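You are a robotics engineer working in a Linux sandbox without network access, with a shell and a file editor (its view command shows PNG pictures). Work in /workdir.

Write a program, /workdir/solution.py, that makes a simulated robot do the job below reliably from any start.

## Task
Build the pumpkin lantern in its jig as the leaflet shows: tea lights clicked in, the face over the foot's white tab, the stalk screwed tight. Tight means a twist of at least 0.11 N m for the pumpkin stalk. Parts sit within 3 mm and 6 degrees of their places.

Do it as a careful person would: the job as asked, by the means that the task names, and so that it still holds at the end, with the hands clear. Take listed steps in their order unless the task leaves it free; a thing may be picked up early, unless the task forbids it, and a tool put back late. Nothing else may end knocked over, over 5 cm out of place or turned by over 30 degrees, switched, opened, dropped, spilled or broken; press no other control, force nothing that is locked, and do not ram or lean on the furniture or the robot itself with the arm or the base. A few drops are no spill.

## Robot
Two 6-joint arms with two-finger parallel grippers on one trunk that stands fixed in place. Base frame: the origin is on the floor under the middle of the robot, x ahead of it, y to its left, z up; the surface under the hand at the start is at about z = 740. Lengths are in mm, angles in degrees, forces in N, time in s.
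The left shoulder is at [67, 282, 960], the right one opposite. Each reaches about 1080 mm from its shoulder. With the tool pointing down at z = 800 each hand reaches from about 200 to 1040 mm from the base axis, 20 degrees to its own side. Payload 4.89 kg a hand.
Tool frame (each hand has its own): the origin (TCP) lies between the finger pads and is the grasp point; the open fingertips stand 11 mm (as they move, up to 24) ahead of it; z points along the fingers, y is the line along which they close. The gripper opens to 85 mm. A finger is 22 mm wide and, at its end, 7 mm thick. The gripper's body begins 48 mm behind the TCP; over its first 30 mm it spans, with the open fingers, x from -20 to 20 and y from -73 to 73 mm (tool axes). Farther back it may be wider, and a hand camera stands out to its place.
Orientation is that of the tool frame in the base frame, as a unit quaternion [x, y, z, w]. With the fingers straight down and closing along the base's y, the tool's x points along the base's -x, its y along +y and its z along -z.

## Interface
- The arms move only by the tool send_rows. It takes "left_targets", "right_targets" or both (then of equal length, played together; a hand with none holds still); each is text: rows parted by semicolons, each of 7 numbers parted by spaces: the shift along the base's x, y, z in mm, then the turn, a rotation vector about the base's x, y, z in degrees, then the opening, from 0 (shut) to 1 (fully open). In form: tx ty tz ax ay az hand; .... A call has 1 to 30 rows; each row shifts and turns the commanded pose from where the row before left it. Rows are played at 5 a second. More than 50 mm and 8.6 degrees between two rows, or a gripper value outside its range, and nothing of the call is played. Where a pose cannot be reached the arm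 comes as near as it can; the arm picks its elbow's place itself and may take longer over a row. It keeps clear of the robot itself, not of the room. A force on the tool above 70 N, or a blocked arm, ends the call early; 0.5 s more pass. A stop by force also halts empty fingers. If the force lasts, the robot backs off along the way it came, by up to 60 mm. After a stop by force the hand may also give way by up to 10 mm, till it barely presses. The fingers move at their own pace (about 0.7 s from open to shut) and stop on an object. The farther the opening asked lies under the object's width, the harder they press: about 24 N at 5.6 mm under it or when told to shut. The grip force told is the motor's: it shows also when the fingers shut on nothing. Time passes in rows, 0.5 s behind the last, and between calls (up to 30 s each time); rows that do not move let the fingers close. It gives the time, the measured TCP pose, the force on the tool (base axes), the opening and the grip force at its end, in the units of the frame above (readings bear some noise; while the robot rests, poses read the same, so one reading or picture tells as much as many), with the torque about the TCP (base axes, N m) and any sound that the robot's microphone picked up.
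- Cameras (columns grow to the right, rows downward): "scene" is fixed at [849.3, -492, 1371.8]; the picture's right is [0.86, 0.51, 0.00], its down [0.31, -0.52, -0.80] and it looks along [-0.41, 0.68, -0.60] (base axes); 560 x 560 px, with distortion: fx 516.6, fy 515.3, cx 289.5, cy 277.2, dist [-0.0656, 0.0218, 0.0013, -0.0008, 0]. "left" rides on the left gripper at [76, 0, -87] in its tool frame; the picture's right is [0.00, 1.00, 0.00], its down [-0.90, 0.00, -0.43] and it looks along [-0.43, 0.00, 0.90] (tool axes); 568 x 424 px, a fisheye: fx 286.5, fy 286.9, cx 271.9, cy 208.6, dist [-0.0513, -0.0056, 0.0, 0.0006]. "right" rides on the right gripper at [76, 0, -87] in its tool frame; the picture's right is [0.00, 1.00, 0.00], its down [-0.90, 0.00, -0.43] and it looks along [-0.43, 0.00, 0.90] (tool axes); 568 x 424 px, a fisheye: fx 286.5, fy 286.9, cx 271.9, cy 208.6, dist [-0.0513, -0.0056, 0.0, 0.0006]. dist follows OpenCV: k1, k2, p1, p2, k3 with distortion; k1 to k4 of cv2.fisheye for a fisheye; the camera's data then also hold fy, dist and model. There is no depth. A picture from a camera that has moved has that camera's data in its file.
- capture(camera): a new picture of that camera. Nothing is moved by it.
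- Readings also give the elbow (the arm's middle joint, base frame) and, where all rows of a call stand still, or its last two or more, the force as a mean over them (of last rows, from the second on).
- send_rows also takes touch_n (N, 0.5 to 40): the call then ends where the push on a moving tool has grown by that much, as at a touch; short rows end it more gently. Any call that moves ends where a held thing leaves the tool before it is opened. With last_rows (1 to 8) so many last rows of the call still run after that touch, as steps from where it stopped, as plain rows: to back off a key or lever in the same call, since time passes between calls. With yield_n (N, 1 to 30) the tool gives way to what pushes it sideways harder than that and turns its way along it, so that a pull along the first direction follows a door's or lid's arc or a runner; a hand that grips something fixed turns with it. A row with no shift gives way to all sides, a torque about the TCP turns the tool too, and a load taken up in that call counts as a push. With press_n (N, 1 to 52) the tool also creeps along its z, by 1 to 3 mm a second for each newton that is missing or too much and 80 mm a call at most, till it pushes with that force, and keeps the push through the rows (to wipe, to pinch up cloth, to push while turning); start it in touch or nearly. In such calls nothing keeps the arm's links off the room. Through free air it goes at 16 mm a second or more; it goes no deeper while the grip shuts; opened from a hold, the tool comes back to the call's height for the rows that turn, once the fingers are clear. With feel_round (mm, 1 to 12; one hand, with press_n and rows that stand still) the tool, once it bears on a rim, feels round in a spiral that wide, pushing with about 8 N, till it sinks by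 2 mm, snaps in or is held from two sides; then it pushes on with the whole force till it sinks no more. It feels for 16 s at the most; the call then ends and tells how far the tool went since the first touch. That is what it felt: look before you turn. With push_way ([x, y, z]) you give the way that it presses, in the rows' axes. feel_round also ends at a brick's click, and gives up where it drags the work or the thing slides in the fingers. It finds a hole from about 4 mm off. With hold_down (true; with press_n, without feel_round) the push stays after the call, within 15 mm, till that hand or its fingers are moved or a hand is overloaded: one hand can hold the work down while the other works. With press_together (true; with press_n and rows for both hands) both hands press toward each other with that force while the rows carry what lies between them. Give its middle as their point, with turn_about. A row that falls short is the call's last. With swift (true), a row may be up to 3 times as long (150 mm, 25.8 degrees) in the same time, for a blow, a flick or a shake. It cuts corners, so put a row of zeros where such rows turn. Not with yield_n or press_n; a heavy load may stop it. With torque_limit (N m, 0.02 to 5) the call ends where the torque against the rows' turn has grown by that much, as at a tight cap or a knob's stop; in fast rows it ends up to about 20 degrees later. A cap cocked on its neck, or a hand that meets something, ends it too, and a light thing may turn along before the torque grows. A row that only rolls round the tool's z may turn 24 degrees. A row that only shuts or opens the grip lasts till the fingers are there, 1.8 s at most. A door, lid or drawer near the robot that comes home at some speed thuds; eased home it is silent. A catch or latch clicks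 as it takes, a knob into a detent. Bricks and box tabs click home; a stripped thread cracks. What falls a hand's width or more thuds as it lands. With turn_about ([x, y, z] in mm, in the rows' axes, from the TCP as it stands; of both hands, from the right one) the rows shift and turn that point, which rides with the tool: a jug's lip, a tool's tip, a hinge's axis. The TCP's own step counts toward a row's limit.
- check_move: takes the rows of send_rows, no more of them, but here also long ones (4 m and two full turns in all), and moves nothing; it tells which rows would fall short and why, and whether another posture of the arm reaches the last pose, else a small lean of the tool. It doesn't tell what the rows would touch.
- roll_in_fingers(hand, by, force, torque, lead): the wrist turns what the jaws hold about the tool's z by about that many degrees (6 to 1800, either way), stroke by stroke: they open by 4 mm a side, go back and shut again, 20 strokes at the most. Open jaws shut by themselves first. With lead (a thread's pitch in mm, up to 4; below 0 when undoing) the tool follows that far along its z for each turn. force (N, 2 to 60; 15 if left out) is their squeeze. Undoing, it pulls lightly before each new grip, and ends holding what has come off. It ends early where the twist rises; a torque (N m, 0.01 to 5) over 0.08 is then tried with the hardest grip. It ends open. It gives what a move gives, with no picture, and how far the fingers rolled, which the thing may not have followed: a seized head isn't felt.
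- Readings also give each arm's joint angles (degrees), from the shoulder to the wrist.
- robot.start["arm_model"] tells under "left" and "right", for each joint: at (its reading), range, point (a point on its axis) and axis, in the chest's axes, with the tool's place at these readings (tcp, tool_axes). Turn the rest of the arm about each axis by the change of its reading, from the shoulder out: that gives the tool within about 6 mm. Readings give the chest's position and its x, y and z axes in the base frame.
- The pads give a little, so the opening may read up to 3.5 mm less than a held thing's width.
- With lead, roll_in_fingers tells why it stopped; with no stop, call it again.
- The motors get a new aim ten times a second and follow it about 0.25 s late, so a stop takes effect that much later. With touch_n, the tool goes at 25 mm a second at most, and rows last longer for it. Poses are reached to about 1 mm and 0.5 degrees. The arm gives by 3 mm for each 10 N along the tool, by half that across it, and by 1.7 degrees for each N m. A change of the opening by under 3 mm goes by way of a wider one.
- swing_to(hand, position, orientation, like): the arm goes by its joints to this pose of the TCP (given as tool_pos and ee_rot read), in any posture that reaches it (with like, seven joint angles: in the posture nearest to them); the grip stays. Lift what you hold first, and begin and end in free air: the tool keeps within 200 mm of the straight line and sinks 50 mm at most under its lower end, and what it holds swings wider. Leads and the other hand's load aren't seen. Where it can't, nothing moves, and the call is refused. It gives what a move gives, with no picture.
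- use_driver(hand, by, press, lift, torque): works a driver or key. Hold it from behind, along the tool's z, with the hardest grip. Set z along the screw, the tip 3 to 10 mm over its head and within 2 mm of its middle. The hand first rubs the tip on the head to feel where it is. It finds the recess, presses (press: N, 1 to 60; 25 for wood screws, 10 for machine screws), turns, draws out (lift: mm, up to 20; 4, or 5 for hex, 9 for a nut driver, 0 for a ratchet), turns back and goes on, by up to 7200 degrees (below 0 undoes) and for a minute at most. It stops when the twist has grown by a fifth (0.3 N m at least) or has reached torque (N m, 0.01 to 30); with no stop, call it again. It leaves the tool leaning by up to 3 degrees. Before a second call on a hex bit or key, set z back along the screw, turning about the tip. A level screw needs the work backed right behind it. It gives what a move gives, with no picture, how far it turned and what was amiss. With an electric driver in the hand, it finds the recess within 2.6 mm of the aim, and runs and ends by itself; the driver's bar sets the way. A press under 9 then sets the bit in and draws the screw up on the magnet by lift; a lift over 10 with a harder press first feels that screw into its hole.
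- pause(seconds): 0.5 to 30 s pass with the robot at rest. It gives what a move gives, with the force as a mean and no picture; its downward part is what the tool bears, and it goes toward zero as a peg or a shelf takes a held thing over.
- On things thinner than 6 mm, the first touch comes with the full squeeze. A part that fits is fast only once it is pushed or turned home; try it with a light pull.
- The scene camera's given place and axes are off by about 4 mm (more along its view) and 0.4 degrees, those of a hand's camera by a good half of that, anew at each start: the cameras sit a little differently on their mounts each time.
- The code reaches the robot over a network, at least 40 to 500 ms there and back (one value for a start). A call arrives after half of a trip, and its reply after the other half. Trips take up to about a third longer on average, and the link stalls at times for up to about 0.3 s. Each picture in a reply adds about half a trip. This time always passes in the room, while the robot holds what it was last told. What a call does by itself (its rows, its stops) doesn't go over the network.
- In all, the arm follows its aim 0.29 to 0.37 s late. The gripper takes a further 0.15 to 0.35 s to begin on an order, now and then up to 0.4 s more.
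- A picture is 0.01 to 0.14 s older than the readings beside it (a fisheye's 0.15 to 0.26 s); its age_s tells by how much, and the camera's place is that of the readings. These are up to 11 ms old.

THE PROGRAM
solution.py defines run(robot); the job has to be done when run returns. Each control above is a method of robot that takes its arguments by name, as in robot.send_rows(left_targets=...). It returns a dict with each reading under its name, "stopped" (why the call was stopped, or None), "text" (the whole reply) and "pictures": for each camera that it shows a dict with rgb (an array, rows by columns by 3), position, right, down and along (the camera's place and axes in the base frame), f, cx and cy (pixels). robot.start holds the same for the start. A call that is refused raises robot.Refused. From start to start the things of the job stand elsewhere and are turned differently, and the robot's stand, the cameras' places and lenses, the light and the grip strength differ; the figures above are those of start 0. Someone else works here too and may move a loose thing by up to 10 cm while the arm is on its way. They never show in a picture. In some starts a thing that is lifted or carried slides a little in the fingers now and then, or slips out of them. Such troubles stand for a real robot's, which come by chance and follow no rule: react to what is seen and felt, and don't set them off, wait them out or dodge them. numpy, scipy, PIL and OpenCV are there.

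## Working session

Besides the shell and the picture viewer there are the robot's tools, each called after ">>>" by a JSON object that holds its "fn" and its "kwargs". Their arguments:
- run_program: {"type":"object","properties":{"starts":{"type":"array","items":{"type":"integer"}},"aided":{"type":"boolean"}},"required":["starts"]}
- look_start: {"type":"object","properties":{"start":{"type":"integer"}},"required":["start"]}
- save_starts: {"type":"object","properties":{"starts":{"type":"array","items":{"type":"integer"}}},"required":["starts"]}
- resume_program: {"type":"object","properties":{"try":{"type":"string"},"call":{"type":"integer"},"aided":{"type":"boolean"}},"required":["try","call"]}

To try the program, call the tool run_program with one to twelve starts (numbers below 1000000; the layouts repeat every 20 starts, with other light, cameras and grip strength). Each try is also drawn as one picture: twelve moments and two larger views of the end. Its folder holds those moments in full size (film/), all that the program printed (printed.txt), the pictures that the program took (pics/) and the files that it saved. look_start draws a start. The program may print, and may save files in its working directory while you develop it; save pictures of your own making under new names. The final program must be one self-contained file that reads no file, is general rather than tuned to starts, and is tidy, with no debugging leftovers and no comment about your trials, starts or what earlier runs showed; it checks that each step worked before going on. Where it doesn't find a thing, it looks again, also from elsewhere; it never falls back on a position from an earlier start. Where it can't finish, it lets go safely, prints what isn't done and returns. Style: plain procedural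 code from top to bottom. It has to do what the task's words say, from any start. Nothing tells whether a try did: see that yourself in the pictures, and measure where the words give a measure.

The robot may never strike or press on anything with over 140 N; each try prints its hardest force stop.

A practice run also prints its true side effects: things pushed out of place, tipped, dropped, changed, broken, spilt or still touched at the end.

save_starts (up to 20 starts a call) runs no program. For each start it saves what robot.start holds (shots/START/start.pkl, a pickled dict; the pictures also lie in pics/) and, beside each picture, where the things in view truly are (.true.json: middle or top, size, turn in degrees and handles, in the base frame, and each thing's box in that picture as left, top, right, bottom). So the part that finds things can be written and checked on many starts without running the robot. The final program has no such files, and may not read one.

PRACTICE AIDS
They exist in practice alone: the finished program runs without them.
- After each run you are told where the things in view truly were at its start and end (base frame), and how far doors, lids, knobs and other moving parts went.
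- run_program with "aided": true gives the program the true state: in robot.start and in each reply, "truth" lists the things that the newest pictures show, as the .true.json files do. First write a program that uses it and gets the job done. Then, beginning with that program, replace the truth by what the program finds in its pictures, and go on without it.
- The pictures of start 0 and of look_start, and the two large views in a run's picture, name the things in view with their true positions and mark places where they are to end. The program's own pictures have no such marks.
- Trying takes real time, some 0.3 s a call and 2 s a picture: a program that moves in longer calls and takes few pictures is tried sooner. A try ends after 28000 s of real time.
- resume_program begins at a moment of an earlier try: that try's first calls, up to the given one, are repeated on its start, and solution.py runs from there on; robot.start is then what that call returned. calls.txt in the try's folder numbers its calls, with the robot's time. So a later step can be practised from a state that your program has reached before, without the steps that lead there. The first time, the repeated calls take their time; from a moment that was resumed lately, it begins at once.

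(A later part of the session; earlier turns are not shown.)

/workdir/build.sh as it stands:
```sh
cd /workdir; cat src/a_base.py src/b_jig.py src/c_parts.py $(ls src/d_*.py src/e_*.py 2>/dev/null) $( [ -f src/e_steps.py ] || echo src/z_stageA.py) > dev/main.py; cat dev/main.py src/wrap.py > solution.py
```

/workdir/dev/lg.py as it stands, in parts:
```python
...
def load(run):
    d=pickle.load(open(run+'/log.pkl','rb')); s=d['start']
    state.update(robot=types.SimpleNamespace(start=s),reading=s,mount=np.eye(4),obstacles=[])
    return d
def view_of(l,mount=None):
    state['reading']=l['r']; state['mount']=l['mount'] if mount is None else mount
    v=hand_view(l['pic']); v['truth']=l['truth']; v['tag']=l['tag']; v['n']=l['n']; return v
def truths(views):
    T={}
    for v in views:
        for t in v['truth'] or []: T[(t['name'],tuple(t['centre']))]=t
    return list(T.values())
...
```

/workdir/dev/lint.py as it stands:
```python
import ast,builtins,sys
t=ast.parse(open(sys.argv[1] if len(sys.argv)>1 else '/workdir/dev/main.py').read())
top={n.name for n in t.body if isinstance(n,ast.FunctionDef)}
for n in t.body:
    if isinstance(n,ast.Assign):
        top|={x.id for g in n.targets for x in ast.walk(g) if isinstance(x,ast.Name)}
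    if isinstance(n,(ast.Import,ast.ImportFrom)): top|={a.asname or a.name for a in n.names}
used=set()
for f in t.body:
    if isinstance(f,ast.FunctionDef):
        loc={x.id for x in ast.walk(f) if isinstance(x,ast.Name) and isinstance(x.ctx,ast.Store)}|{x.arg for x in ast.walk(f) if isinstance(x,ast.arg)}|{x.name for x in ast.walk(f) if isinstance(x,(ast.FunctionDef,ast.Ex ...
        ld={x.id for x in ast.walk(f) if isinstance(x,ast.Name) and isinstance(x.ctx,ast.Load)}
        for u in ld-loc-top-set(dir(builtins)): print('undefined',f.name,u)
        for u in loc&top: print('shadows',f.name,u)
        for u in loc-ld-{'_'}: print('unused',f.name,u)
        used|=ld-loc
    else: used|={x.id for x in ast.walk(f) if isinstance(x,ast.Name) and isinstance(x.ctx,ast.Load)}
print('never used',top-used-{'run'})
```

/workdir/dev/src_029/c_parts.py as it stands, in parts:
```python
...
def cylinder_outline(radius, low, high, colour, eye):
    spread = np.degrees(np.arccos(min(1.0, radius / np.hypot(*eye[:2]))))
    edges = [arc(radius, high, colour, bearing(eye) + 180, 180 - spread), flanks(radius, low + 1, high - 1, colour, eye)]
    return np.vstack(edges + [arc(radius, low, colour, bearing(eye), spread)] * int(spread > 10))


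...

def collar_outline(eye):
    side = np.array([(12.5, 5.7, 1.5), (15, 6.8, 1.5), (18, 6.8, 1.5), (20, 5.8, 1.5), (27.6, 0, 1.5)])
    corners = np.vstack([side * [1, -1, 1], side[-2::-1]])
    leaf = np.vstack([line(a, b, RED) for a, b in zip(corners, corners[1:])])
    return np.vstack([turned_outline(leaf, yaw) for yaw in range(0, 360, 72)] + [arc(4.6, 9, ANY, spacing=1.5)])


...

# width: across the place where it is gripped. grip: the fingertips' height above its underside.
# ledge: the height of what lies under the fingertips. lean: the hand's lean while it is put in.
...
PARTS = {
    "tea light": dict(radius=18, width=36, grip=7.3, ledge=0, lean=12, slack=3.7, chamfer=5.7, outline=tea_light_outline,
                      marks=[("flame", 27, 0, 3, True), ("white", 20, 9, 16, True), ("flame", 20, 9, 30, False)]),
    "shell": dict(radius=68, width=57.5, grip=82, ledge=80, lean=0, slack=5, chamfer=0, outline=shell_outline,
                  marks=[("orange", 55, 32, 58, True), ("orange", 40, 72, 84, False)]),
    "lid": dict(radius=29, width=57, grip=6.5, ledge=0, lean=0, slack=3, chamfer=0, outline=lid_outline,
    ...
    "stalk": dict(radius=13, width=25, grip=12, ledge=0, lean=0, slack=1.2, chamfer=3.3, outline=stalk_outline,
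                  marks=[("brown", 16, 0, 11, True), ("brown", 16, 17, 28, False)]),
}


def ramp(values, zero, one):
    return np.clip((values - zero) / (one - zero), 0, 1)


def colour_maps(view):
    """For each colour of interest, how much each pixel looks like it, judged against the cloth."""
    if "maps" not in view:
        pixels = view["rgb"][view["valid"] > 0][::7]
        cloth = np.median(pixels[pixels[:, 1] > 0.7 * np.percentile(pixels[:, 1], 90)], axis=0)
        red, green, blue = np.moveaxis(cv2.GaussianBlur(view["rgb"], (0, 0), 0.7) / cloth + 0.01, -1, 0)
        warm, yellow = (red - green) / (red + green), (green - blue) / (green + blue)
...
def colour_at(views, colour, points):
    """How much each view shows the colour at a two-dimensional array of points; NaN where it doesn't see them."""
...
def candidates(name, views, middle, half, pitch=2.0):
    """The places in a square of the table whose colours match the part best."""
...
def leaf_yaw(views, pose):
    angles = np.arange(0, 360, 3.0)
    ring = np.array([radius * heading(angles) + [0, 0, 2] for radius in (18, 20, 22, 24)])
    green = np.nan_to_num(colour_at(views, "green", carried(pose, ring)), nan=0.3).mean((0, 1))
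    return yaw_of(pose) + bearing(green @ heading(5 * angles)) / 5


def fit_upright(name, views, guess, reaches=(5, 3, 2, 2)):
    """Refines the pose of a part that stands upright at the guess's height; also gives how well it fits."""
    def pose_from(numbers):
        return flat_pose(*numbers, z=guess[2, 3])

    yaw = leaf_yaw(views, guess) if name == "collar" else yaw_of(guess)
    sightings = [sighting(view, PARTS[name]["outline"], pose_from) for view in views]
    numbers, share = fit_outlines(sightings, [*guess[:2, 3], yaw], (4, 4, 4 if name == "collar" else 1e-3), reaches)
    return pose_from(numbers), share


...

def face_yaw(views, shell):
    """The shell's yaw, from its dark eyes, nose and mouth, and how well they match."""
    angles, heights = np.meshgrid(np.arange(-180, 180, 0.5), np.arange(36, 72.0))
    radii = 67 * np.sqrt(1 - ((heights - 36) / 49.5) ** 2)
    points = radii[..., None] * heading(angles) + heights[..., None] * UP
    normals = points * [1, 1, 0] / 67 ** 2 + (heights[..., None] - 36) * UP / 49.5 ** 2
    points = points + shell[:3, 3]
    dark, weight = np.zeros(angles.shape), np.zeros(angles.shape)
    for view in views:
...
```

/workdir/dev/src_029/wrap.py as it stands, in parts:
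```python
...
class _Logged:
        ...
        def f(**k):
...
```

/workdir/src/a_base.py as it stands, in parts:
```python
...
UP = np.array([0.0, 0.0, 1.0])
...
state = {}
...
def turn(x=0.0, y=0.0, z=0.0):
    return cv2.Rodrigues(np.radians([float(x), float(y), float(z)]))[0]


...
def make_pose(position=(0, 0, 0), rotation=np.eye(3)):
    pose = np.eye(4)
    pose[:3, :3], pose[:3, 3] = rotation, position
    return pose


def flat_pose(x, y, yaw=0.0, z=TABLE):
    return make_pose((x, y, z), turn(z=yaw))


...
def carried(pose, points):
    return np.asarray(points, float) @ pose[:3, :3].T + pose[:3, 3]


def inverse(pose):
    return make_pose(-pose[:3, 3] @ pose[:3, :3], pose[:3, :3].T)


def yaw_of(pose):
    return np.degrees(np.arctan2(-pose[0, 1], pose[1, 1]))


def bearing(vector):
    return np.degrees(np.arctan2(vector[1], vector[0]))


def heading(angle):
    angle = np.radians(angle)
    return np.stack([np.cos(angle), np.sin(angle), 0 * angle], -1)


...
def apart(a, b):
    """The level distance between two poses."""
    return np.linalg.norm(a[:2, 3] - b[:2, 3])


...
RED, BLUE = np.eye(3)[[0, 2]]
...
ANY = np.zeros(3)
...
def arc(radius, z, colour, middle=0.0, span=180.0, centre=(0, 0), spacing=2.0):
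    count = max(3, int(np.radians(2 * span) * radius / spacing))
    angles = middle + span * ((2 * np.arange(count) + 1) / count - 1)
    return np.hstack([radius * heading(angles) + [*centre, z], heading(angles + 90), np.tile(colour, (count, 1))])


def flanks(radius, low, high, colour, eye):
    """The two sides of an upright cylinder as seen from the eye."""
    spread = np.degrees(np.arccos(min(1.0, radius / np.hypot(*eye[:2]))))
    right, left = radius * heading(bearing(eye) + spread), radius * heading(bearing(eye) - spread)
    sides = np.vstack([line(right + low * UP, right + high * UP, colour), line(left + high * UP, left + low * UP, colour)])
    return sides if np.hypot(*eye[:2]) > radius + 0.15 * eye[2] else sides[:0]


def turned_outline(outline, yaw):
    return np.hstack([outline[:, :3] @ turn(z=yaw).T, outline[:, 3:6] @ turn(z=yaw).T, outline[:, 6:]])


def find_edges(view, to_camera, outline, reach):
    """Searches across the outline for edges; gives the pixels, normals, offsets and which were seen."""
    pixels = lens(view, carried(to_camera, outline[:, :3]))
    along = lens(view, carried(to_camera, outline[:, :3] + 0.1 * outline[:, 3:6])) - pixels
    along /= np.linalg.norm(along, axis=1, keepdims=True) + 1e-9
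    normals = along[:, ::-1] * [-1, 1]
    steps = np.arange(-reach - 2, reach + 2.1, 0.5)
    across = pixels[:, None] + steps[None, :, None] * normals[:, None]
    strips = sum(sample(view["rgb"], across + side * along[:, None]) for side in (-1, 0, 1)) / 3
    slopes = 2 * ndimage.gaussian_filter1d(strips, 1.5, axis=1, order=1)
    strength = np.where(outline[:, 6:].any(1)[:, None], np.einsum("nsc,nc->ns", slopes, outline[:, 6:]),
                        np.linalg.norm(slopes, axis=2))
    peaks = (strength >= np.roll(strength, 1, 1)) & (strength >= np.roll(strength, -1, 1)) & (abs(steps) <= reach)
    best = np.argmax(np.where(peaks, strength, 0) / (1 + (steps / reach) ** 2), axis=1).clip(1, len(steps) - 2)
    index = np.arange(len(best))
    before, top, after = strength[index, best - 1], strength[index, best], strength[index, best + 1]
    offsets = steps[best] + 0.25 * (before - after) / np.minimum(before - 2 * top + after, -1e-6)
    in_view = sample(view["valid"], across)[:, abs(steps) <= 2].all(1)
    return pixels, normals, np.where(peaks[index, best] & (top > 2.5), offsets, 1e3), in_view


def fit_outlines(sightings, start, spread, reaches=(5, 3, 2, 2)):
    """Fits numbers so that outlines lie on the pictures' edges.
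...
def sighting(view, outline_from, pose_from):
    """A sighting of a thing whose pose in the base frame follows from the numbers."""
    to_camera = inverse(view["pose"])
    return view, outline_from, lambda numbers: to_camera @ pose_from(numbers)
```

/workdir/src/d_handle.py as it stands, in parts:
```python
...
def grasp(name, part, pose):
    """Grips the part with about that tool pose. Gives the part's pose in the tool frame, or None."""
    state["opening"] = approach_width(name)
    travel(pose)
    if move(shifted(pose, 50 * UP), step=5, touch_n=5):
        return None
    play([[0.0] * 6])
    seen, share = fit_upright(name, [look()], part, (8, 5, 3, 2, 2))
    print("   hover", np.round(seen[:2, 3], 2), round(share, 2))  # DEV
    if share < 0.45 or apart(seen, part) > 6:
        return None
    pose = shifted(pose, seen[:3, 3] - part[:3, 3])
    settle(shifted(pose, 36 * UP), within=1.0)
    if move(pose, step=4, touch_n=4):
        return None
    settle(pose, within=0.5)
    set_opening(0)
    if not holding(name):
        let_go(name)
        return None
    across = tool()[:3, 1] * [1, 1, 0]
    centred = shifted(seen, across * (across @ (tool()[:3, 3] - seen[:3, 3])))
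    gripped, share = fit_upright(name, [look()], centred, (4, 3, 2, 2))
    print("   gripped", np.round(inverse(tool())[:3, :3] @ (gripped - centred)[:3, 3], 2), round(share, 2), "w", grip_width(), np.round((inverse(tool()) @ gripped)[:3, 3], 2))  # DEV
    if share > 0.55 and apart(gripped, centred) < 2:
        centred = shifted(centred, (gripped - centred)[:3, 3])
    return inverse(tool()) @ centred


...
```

View /workdir/dev/a.png

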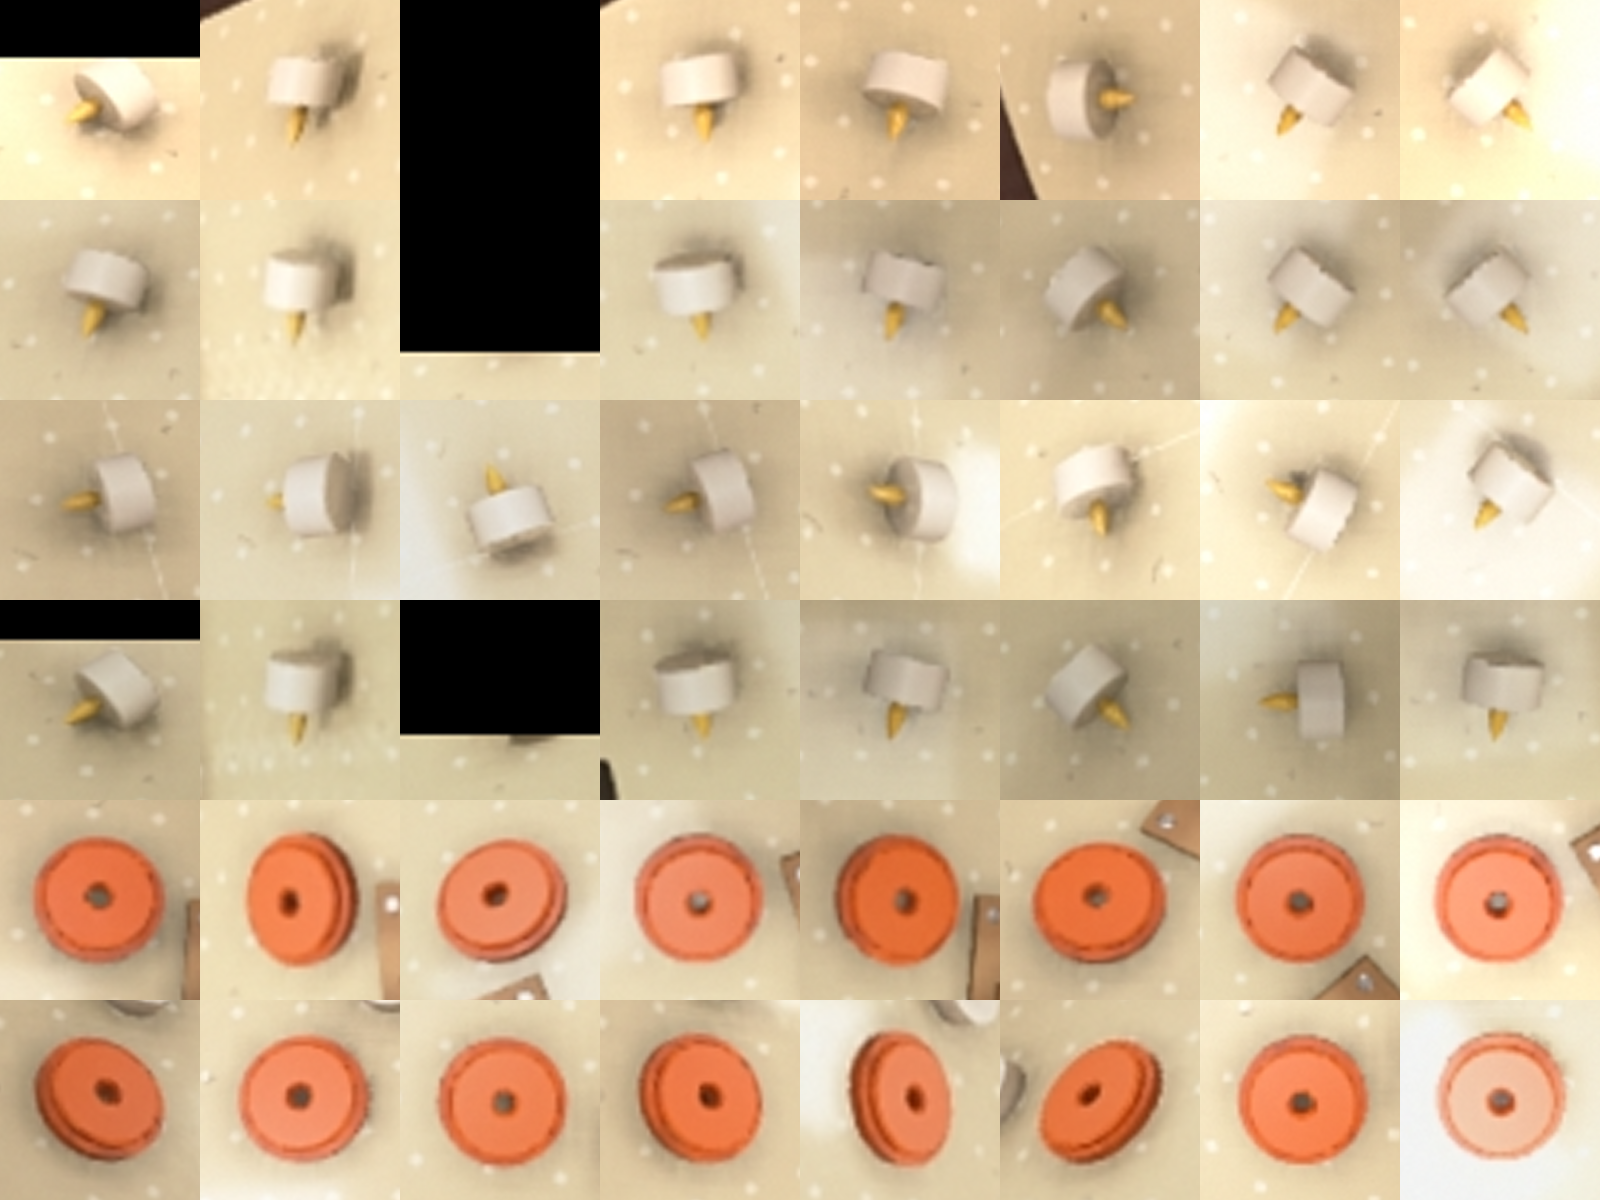

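```bash
cd /workdir && python3 - <<'EOF'
s=open('src/a_base.py').read()
a=s.index('def turned_outline'); b=s.index('def find_edges')
s=s[:a]+'''def carried_outline(pose, outline):
    return np.hstack([carried(pose, outline[:, :3]), outline[:, 3:6] @ pose[:3, :3].T, outline[:, 6:]])


def turned_outline(outline, yaw):
    return carried_outline(make_pose(rotation=turn(z=yaw)), outline)


'''+s[b:]
open('src/a_base.py','w').write(s)
s=open('src/c_parts.py').read()
s=s.replace('''def collar_outline(eye):
    side = np.array([(12.5, 5.7, 1.5), (15, 6.8, 1.5), (18, 6.8, 1.5), (20, 5.8, 1.5), (27.6, 0, 1.5)])
''','''def collar_outline(eye, leaf_height=1.5):
    side = np.array([(12.5, 5.7, 0), (15, 6.8, 0), (18, 6.8, 0), (20, 5.8, 0), (27.6, 0, 0)]) + leaf_height * UP
''')
s=s.replace('''# width: across''','''def toppled_light_outline(eye):
    """A tea light on its side, with the flame over the origin and pointing along -x."""
    pose = make_pose((26.5, 0, 18), turn(y=-90))
    eye = carried(inverse(pose), eye)
    ends = [arc(18, z, ANY, bearing(eye), 80) for z in (0, 20)]
    return carried_outline(pose, np.vstack(ends + [flanks(18, 1, 19, ANY, eye), flanks(4, 22, 32, BLUE, eye)]))


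def toppled_lid_outline(eye):
    return np.vstack([cylinder_outline(29, 0, 10, ANY, eye), arc(25, 15, ANY, bearing(eye), 120), arc(4.5, 15, ANY, spacing=1)])


def toppled_collar_outline(eye):
    return collar_outline(eye, leaf_height=7.5)


# width: across''')
s=s.replace('''("brown", 16, 17, 28, False)]),
}
''','''("brown", 16, 17, 28, False)]),
}

# A part that has slipped may lie on its side or upside down; its frame then stands upright on the table.
# grasps: where and at which yaws the hand can take it. release: the TCP's height when it is stood up.
PARTS |= {
    "toppled tea light": dict(radius=32, width=36, grip=11, ledge=0, lean=-28, release=22, outline=toppled_light_outline,
                              grasps=[(14.5, 0, 0)], marks=[("flame", 18, 0, 3, True), ("flame", 18, 13, 30, False)]),
    "toppled lid": dict(radius=29, width=57, grip=2, ledge=0, lean=-44, release=27, outline=toppled_lid_outline,
                        grasps=[(0, 0, yaw) for yaw in range(0, 360, 10)], marks=PARTS["lid"]["marks"]),
    "toppled collar": dict(radius=28, width=47, grip=2, ledge=0, lean=-44, release=25, outline=toppled_collar_outline,
                           grasps=[(0, 0, yaw) for yaw in range(18, 360, 36)], marks=PARTS["collar"]["marks"]),
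}
''')
a=s.index('def fit_upright'); b=s.index('def face_yaw')
s=s[:a]+'''def fit_pose(name, views, guess, reaches=(5, 3, 2, 2)):
    """Refines the place and yaw of a part at the guess's height; also gives how well it fits."""
    def pose_from(numbers):
        return flat_pose(*numbers, z=guess[2, 3])

    yaw = leaf_yaw(views, guess) if name.endswith("collar") else yaw_of(guess)
    sightings = [sighting(view, PARTS[name]["outline"], pose_from) for view in views]
    numbers, share = fit_outlines(sightings, [*guess[:2, 3], yaw], (4, 4, 4), reaches)
    return pose_from(numbers), share


def openness(views, points):
    """For each point, from 0 to 1: whether some view sees the bare cloth through it."""
    seen = np.nan_to_num(np.fmax.reduce(colour_at(views, "cloth", points)), nan=0.0)
    for light in state["places"].get("tea light", []):  # these look too much like the cloth
        seen *= np.linalg.norm(points - light[:3, 3] - 15 * UP, axis=-1) > 28
    return seen


def on_cloth(name, views, pose):
    ring = np.array([(PARTS[name]["radius"] + gap) * heading(np.arange(0, 360, 10.0)) for gap in (12, 20, 28)])
    return openness(views, ring + pose[:3, 3]).mean()


def find_parts(name, views, middle, half):
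    """The poses of such parts on the table within a square, the surest first."""
    least_score, least_share = {"shell": (0.8, 0.55), "tea light": (0.4, 0.52)}.get(name, (0.4, 0.72))
    yaws = range(0, 360, 20) if name == "toppled tea light" else [0]
    found = []
    for score, guess in candidates(name, views, middle, half):
        pose, share = max((fit_pose(name, views, flat_pose(*guess[:2, 3], yaw)) for yaw in yaws), key=lambda fit: fit[1])
        print("   cand", name, np.round(pose[:2, 3], 1), round(yaw_of(pose)), round(score, 2), round(share, 2), round(on_cloth(name, views, pose), 2)) if score * share > 0.3 else 0  # DEV
        if score > least_score and share > least_share and apart(pose, state["foot"]) > 80 and on_cloth(name, views, pose) > 0.25:
            found.append((score * share, pose))
    return [pose for _, pose in sorted(found, key=lambda entry: -entry[0])]


'''+s[b:]
s=s.replace('(4, 4, 4), reaches)','(4, 4, 4 if name in ("collar", "toppled collar", "toppled tea light") else 1e-3), reaches)')
open('src/c_parts.py','w').write(s)
EOF
sed -i 's/fit_upright/fit_pose/g' src/d_handle.py src/e_steps.py; sed -i 's/obstacles=\[\])/obstacles=[],places={})/' dev/lg.py; sh build.sh; cat > dev/t32.py <<'EOF'
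from lg import *
import io,contextlib
def test(run,sel,names):
    d=load(run); L=d['log']; V=[view_of(L[i]) for i in sel(L)]
    T=truths([view_of(l) for l in L[:7]]); f=[t for t in T if t['name']=='lantern foot']
    c=f[0]['centre'] if f else V[0]['tool'][:3,3]
    state['foot']=flat_pose(*c[:2])
    print(run,[(t['name'],t['centre'],t['tilt']) for t in truths(V) if t['tilt']])
    for n in names:
        for m in (n,'toppled '+n):
            t=time.time(); find_parts(m,V,c,500)
sv=lambda L:[i for i,l in enumerate(L) if 'survey' in l['tag']]
if __name__=='__main__':
    for r in ('0','8','14'): test('runs/031_start'+r,lambda L:sv(L)[-7:],['tea light','lid'])
    test('runs/031_start3',lambda L:sv(L)[-7:],['tea light','lid','collar'])
    test('runs/029_start216',lambda L:sv(L)[-7:],['collar'])
    test('runs/023_start125',lambda L:sv(L)[-7:],['tea light'])
EOF
time OMP_NUM_THREADS=1 python3 dev/t32.py
```

```text
runs/031_start0 [('pumpkin lid', [691.0, 8.0, 747.0], 180), ('tea light', [610.0, -162.0, 758.0], 90)]
   cand tea light [715.9 -32.8] 0 0.8 0.86 0.8
   cand toppled tea light [ 616.5 -156.7] -150 1.0 0.73 1.0
   cand toppled tea light [949.3 496. ] -141 0.91 0.61 0.4
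   cand toppled tea light [ 758.1 -194. ] 35 0.77 0.4 0.75
   cand toppled tea light [877.  -76.3] -118 0.76 0.49 0.72
   cand lid [793.4 217.6] 0 0.88 0.35 0.49
   cand lid [690.5   8.4] 0 0.86 0.64 1.0
   cand toppled lid [794.7 218.1] 0 0.88 0.36 0.49
   cand toppled lid [691.6   8.2] 0 0.86 0.67 1.0
runs/031_start8 [('pumpkin lid', [405.0, -380.0, 747.0], 180), ('tea light', [378.0, -513.0, 758.0], 90)]
   cand tea light [ 469.9 -538.9] 0 0.76 0.88 1.0
   cand toppled tea light [ 385.3 -515.2] 164 0.96 0.76 1.0
   cand toppled tea light [ 514.  -624.5] -176 0.73 0.43 0.72
   cand lid [ 405.1 -380.3] 0 0.97 0.62 0.93
   cand lid [ 701.1 -415.2] 0 0.95 0.32 0.49
   cand toppled lid [ 404.8 -380.6] 0 0.97 0.7 0.93
   cand toppled lid [ 703.8 -415. ] 0 0.95 0.34 0.48
runs/031_start14 [('pumpkin lid', [463.0, -15.0, 747.0], 180), ('tea light', [537.0, -99.0, 758.0], 90)]
   cand tea light [392.8 -27.6] 0 0.78 0.86 0.96
   cand toppled tea light [ 541.7 -104.2] 136 0.93 0.75 1.0
   cand toppled tea light [ 994.9 -391. ] 33 0.72 0.47 0.58
   cand lid [463.  -15.4] 0 0.98 0.77 1.0
   cand lid [853.7 122.1] 0 0.85 0.38 0.57
   cand lid [1101.2  357.7] 0 0.8 0.41 0.18
   cand toppled lid [461.2 -14.7] 0 0.98 0.77 1.0
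   cand toppled lid [1095.9  365.7] 0 0.8 0.42 0.22
runs/031_start3 [('leaf collar', [501.0, -175.0, 744.0], 180), ('tea light', [445.0, -167.0, 758.0], 90)]
   cand tea light [355.1 141.6] 0 0.86 0.87 1.0
   cand toppled tea light [ 452.3 -169.5] 165 0.95 0.75 0.89
   cand toppled tea light [ 544.6 -386.7] 32 0.66 0.47 0.46
   cand lid [291.2  23.6] 0 1.0 0.97 0.85
   cand toppled lid [290.6  23.7] 0 1.0 0.43 0.84
   cand collar [ 501.6 -172.4] -10 0.96 0.62 1.0
   cand toppled collar [ 501.4 -172. ] -10 0.96 0.83 1.0
runs/029_start216 []
   cand collar [859.9  17. ] -34 0.98 0.67 1.0
   cand collar [750.7 395.9] 3 0.97 0.5 0.16
   cand toppled collar [858.7  16.1] -34 0.98 0.81 1.0
   cand toppled collar [746.8 390.6] 3 0.97 0.51 0.19
runs/023_start125 [('tea light', [739.0, 280.0, 754.0], 134)]
   cand toppled tea light [728.8 271.8] 7 0.8 0.48 0.96
   cand toppled tea light [321.3 581.3] -28 0.74 0.54 0.4
real	1m32.051s
user	1m27.761s
sys	0m2.401s
```

```bash
cd /workdir && cat > dev/t33.py <<'EOF'
from lg import *
import main as M
sv=lambda L:[i for i,l in enumerate(L) if 'survey' in l['tag']]
cases=[]
for r,k in (('0',-7),('8',-7),('14',-7),('0',0),('8',0),('14',0),('3',0)):
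    d=load('runs/031_start'+r); L=d['log']; I=sv(L); I=I[k:] if k else I[7:14]
    for sel in (I,[I[-1]+1,I[-1]+2]) if k else (I,):
        V=[view_of(L[i]) for i in sel]; t=[t for t in truths(V) if t['name']=='pumpkin lid'][0]
        cases.append((V,flat_pose(*t['centre'][:2]),t['tilt']))
print([c[2] for c in cases])
def score(f):
    PARTS['lid']['outline']=f
    return np.round([fit_pose('lid',V,P)[1] for V,P,t in cases],2)
print('upright',score(lid_outline))
for r in (28,29):
  for lo,hi in ((0,10),(1,10),(2,10),(0,8),(2,8)):
    print(r,lo,hi,score(lambda eye:np.vstack([cylinder_outline(r,lo,hi,ANY,eye),arc(4.5,15,ANY,spacing=1)])))
for r,z in ((24,15),(25,15),(26,15),(25,12),(25,10),(26,10)):
    print('ring',r,z,score(lambda eye:np.vstack([arc(r,z,ANY),arc(4.5,15,ANY,spacing=1)])))
EOF
OMP_NUM_THREADS=1 python3 dev/t33.py; cat runs/02[49]*/out.txt | grep 'cand lid' | awk '$NF>0.8 && $(NF-2)>0.6 {print $(NF-1)}' | sort -n | head -8 | tr '\n' ' ';  cat runs/02[49]*/out.txt | grep 'cand collar' | awk '$NF>0.8 && $(NF-2)>0.6 {print $(NF-1)}' | sort -n | head -8 | tr '\n' ' '
```

```text
[180, 180, 180, 180, 180, 180, 0, 0, 0, 0]
upright [0.64 0.67 0.62 0.71 0.77 0.64 0.96 0.98 0.98 0.95]
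28 0 10 [0.84 0.61 0.91 0.65 0.93 0.66 0.59 0.59 0.59 0.58]
28 1 10 [0.81 0.61 0.88 0.62 0.93 0.66 0.62 0.64 0.58 0.62]
28 2 10 [0.79 0.59 0.82 0.61 0.9  0.65 0.63 0.66 0.56 0.62]
28 0 8 [0.72 0.57 0.81 0.52 0.81 0.56 0.57 0.57 0.53 0.55]
28 2 8 [0.64 0.55 0.72 0.53 0.66 0.56 0.58 0.63 0.57 0.6 ]
29 0 10 [0.88 0.77 0.95 0.88 0.97 0.84 0.65 0.69 0.66 0.61]
29 1 10 [0.88 0.77 0.95 0.86 0.98 0.85 0.7  0.72 0.67 0.65]
29 2 10 [0.89 0.78 0.95 0.86 0.97 0.85 0.74 0.76 0.71 0.71]
29 0 8 [0.89 0.77 0.95 0.87 0.95 0.84 0.61 0.61 0.59 0.55]
29 2 8 [0.89 0.77 0.94 0.87 0.94 0.84 0.68 0.68 0.66 0.65]
ring 24 15 [0.63 0.5  0.54 0.51 0.67 0.51 0.27 0.27 0.29 0.23]
ring 25 15 [0.69 0.66 0.53 0.55 0.69 0.61 0.26 0.26 0.3  0.22]
ring 26 15 [0.58 0.57 0.52 0.5  0.63 0.54 0.27 0.28 0.4  0.27]
ring 25 12 [0.62 0.6  0.54 0.54 0.65 0.56 0.32 0.36 0.42 0.3 ]
ring 25 10 [0.53 0.58 0.49 0.55 0.59 0.51 0.41 0.42 0.43 0.41]
ring 26 10 [0.59 0.56 0.46 0.5  0.57 0.56 0.44 0.44 0.42 0.45]
0.94 0.94 0.94 0.94 0.95 0.95 0.95 0.95 0.67 0.69 0.93 0.95 0.95 0.95 0.95 0.95 
```

```bash
cd /workdir && ls && ls src dev && wc -l src/* && cat build.sh final.sh
```

```text
build.sh
dev
final.sh
pics
runs
shots
solution.py
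src
start0
dev:
a.png
b.png
ba.py
base.py
cal.py
e1.py
e2.py
e3.py
e4.py
e5.py
e6.py
e7.py
e_common.py
final_025.py
fit0.py
geo.py
lay.py
lay2.py
lg.py
lint.py
m1.py
m2.py
m_left_0.png
m_left_12.png
m_left_18.png
m_left_6.png
m_right_0.png
m_right_12.png
m_right_18.png
m_right_6.png
m_scene_0.png
m_scene_12.png
m_scene_18.png
m_scene_6.png
main.py
main_016.py
mont.py
sheet.py
src_029
st.py
t1.py
t10.py
t11.py
t12.py
t13.py
t14.py
t15.py
t16.py
t17.py
t18.py
t19.py
t2.py
t20.py
t21.py
t22.py
t23.py
t24.py
t25.py
t26.py
t27.py
t28.py
t29.py
t3.py
t30.py
t31.py
t32.py
t33.py
t4.py
t5.py
t6.py
t7.py
t8.py
t9.py
v1.py
v145.png
v2.py
v3.py
v4.py

src:
a_base.py
b_jig.py
c_parts.py
d_handle.py
e_steps.py
wrap.py
z_stageA.py
  448 src/a_base.py
  150 src/b_jig.py
  213 src/c_parts.py
  216 src/d_handle.py
  257 src/e_steps.py
   39 src/wrap.py
    8 src/z_stageA.py
 1331 total
cd /workdir; cat src/a_base.py src/b_jig.py src/c_parts.py $(ls src/d_*.py src/e_*.py 2>/dev/null) $( [ -f src/e_steps.py ] || echo src/z_stageA.py) > dev/main.py; cat dev/main.py src/wrap.py > solution.py
cd /workdir; sh build.sh; grep -v '# DEV$' dev/main.py > solution.py; python3 dev/lint.py solution.py; grep -c DEV solution.py; wc -l solution.py
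```

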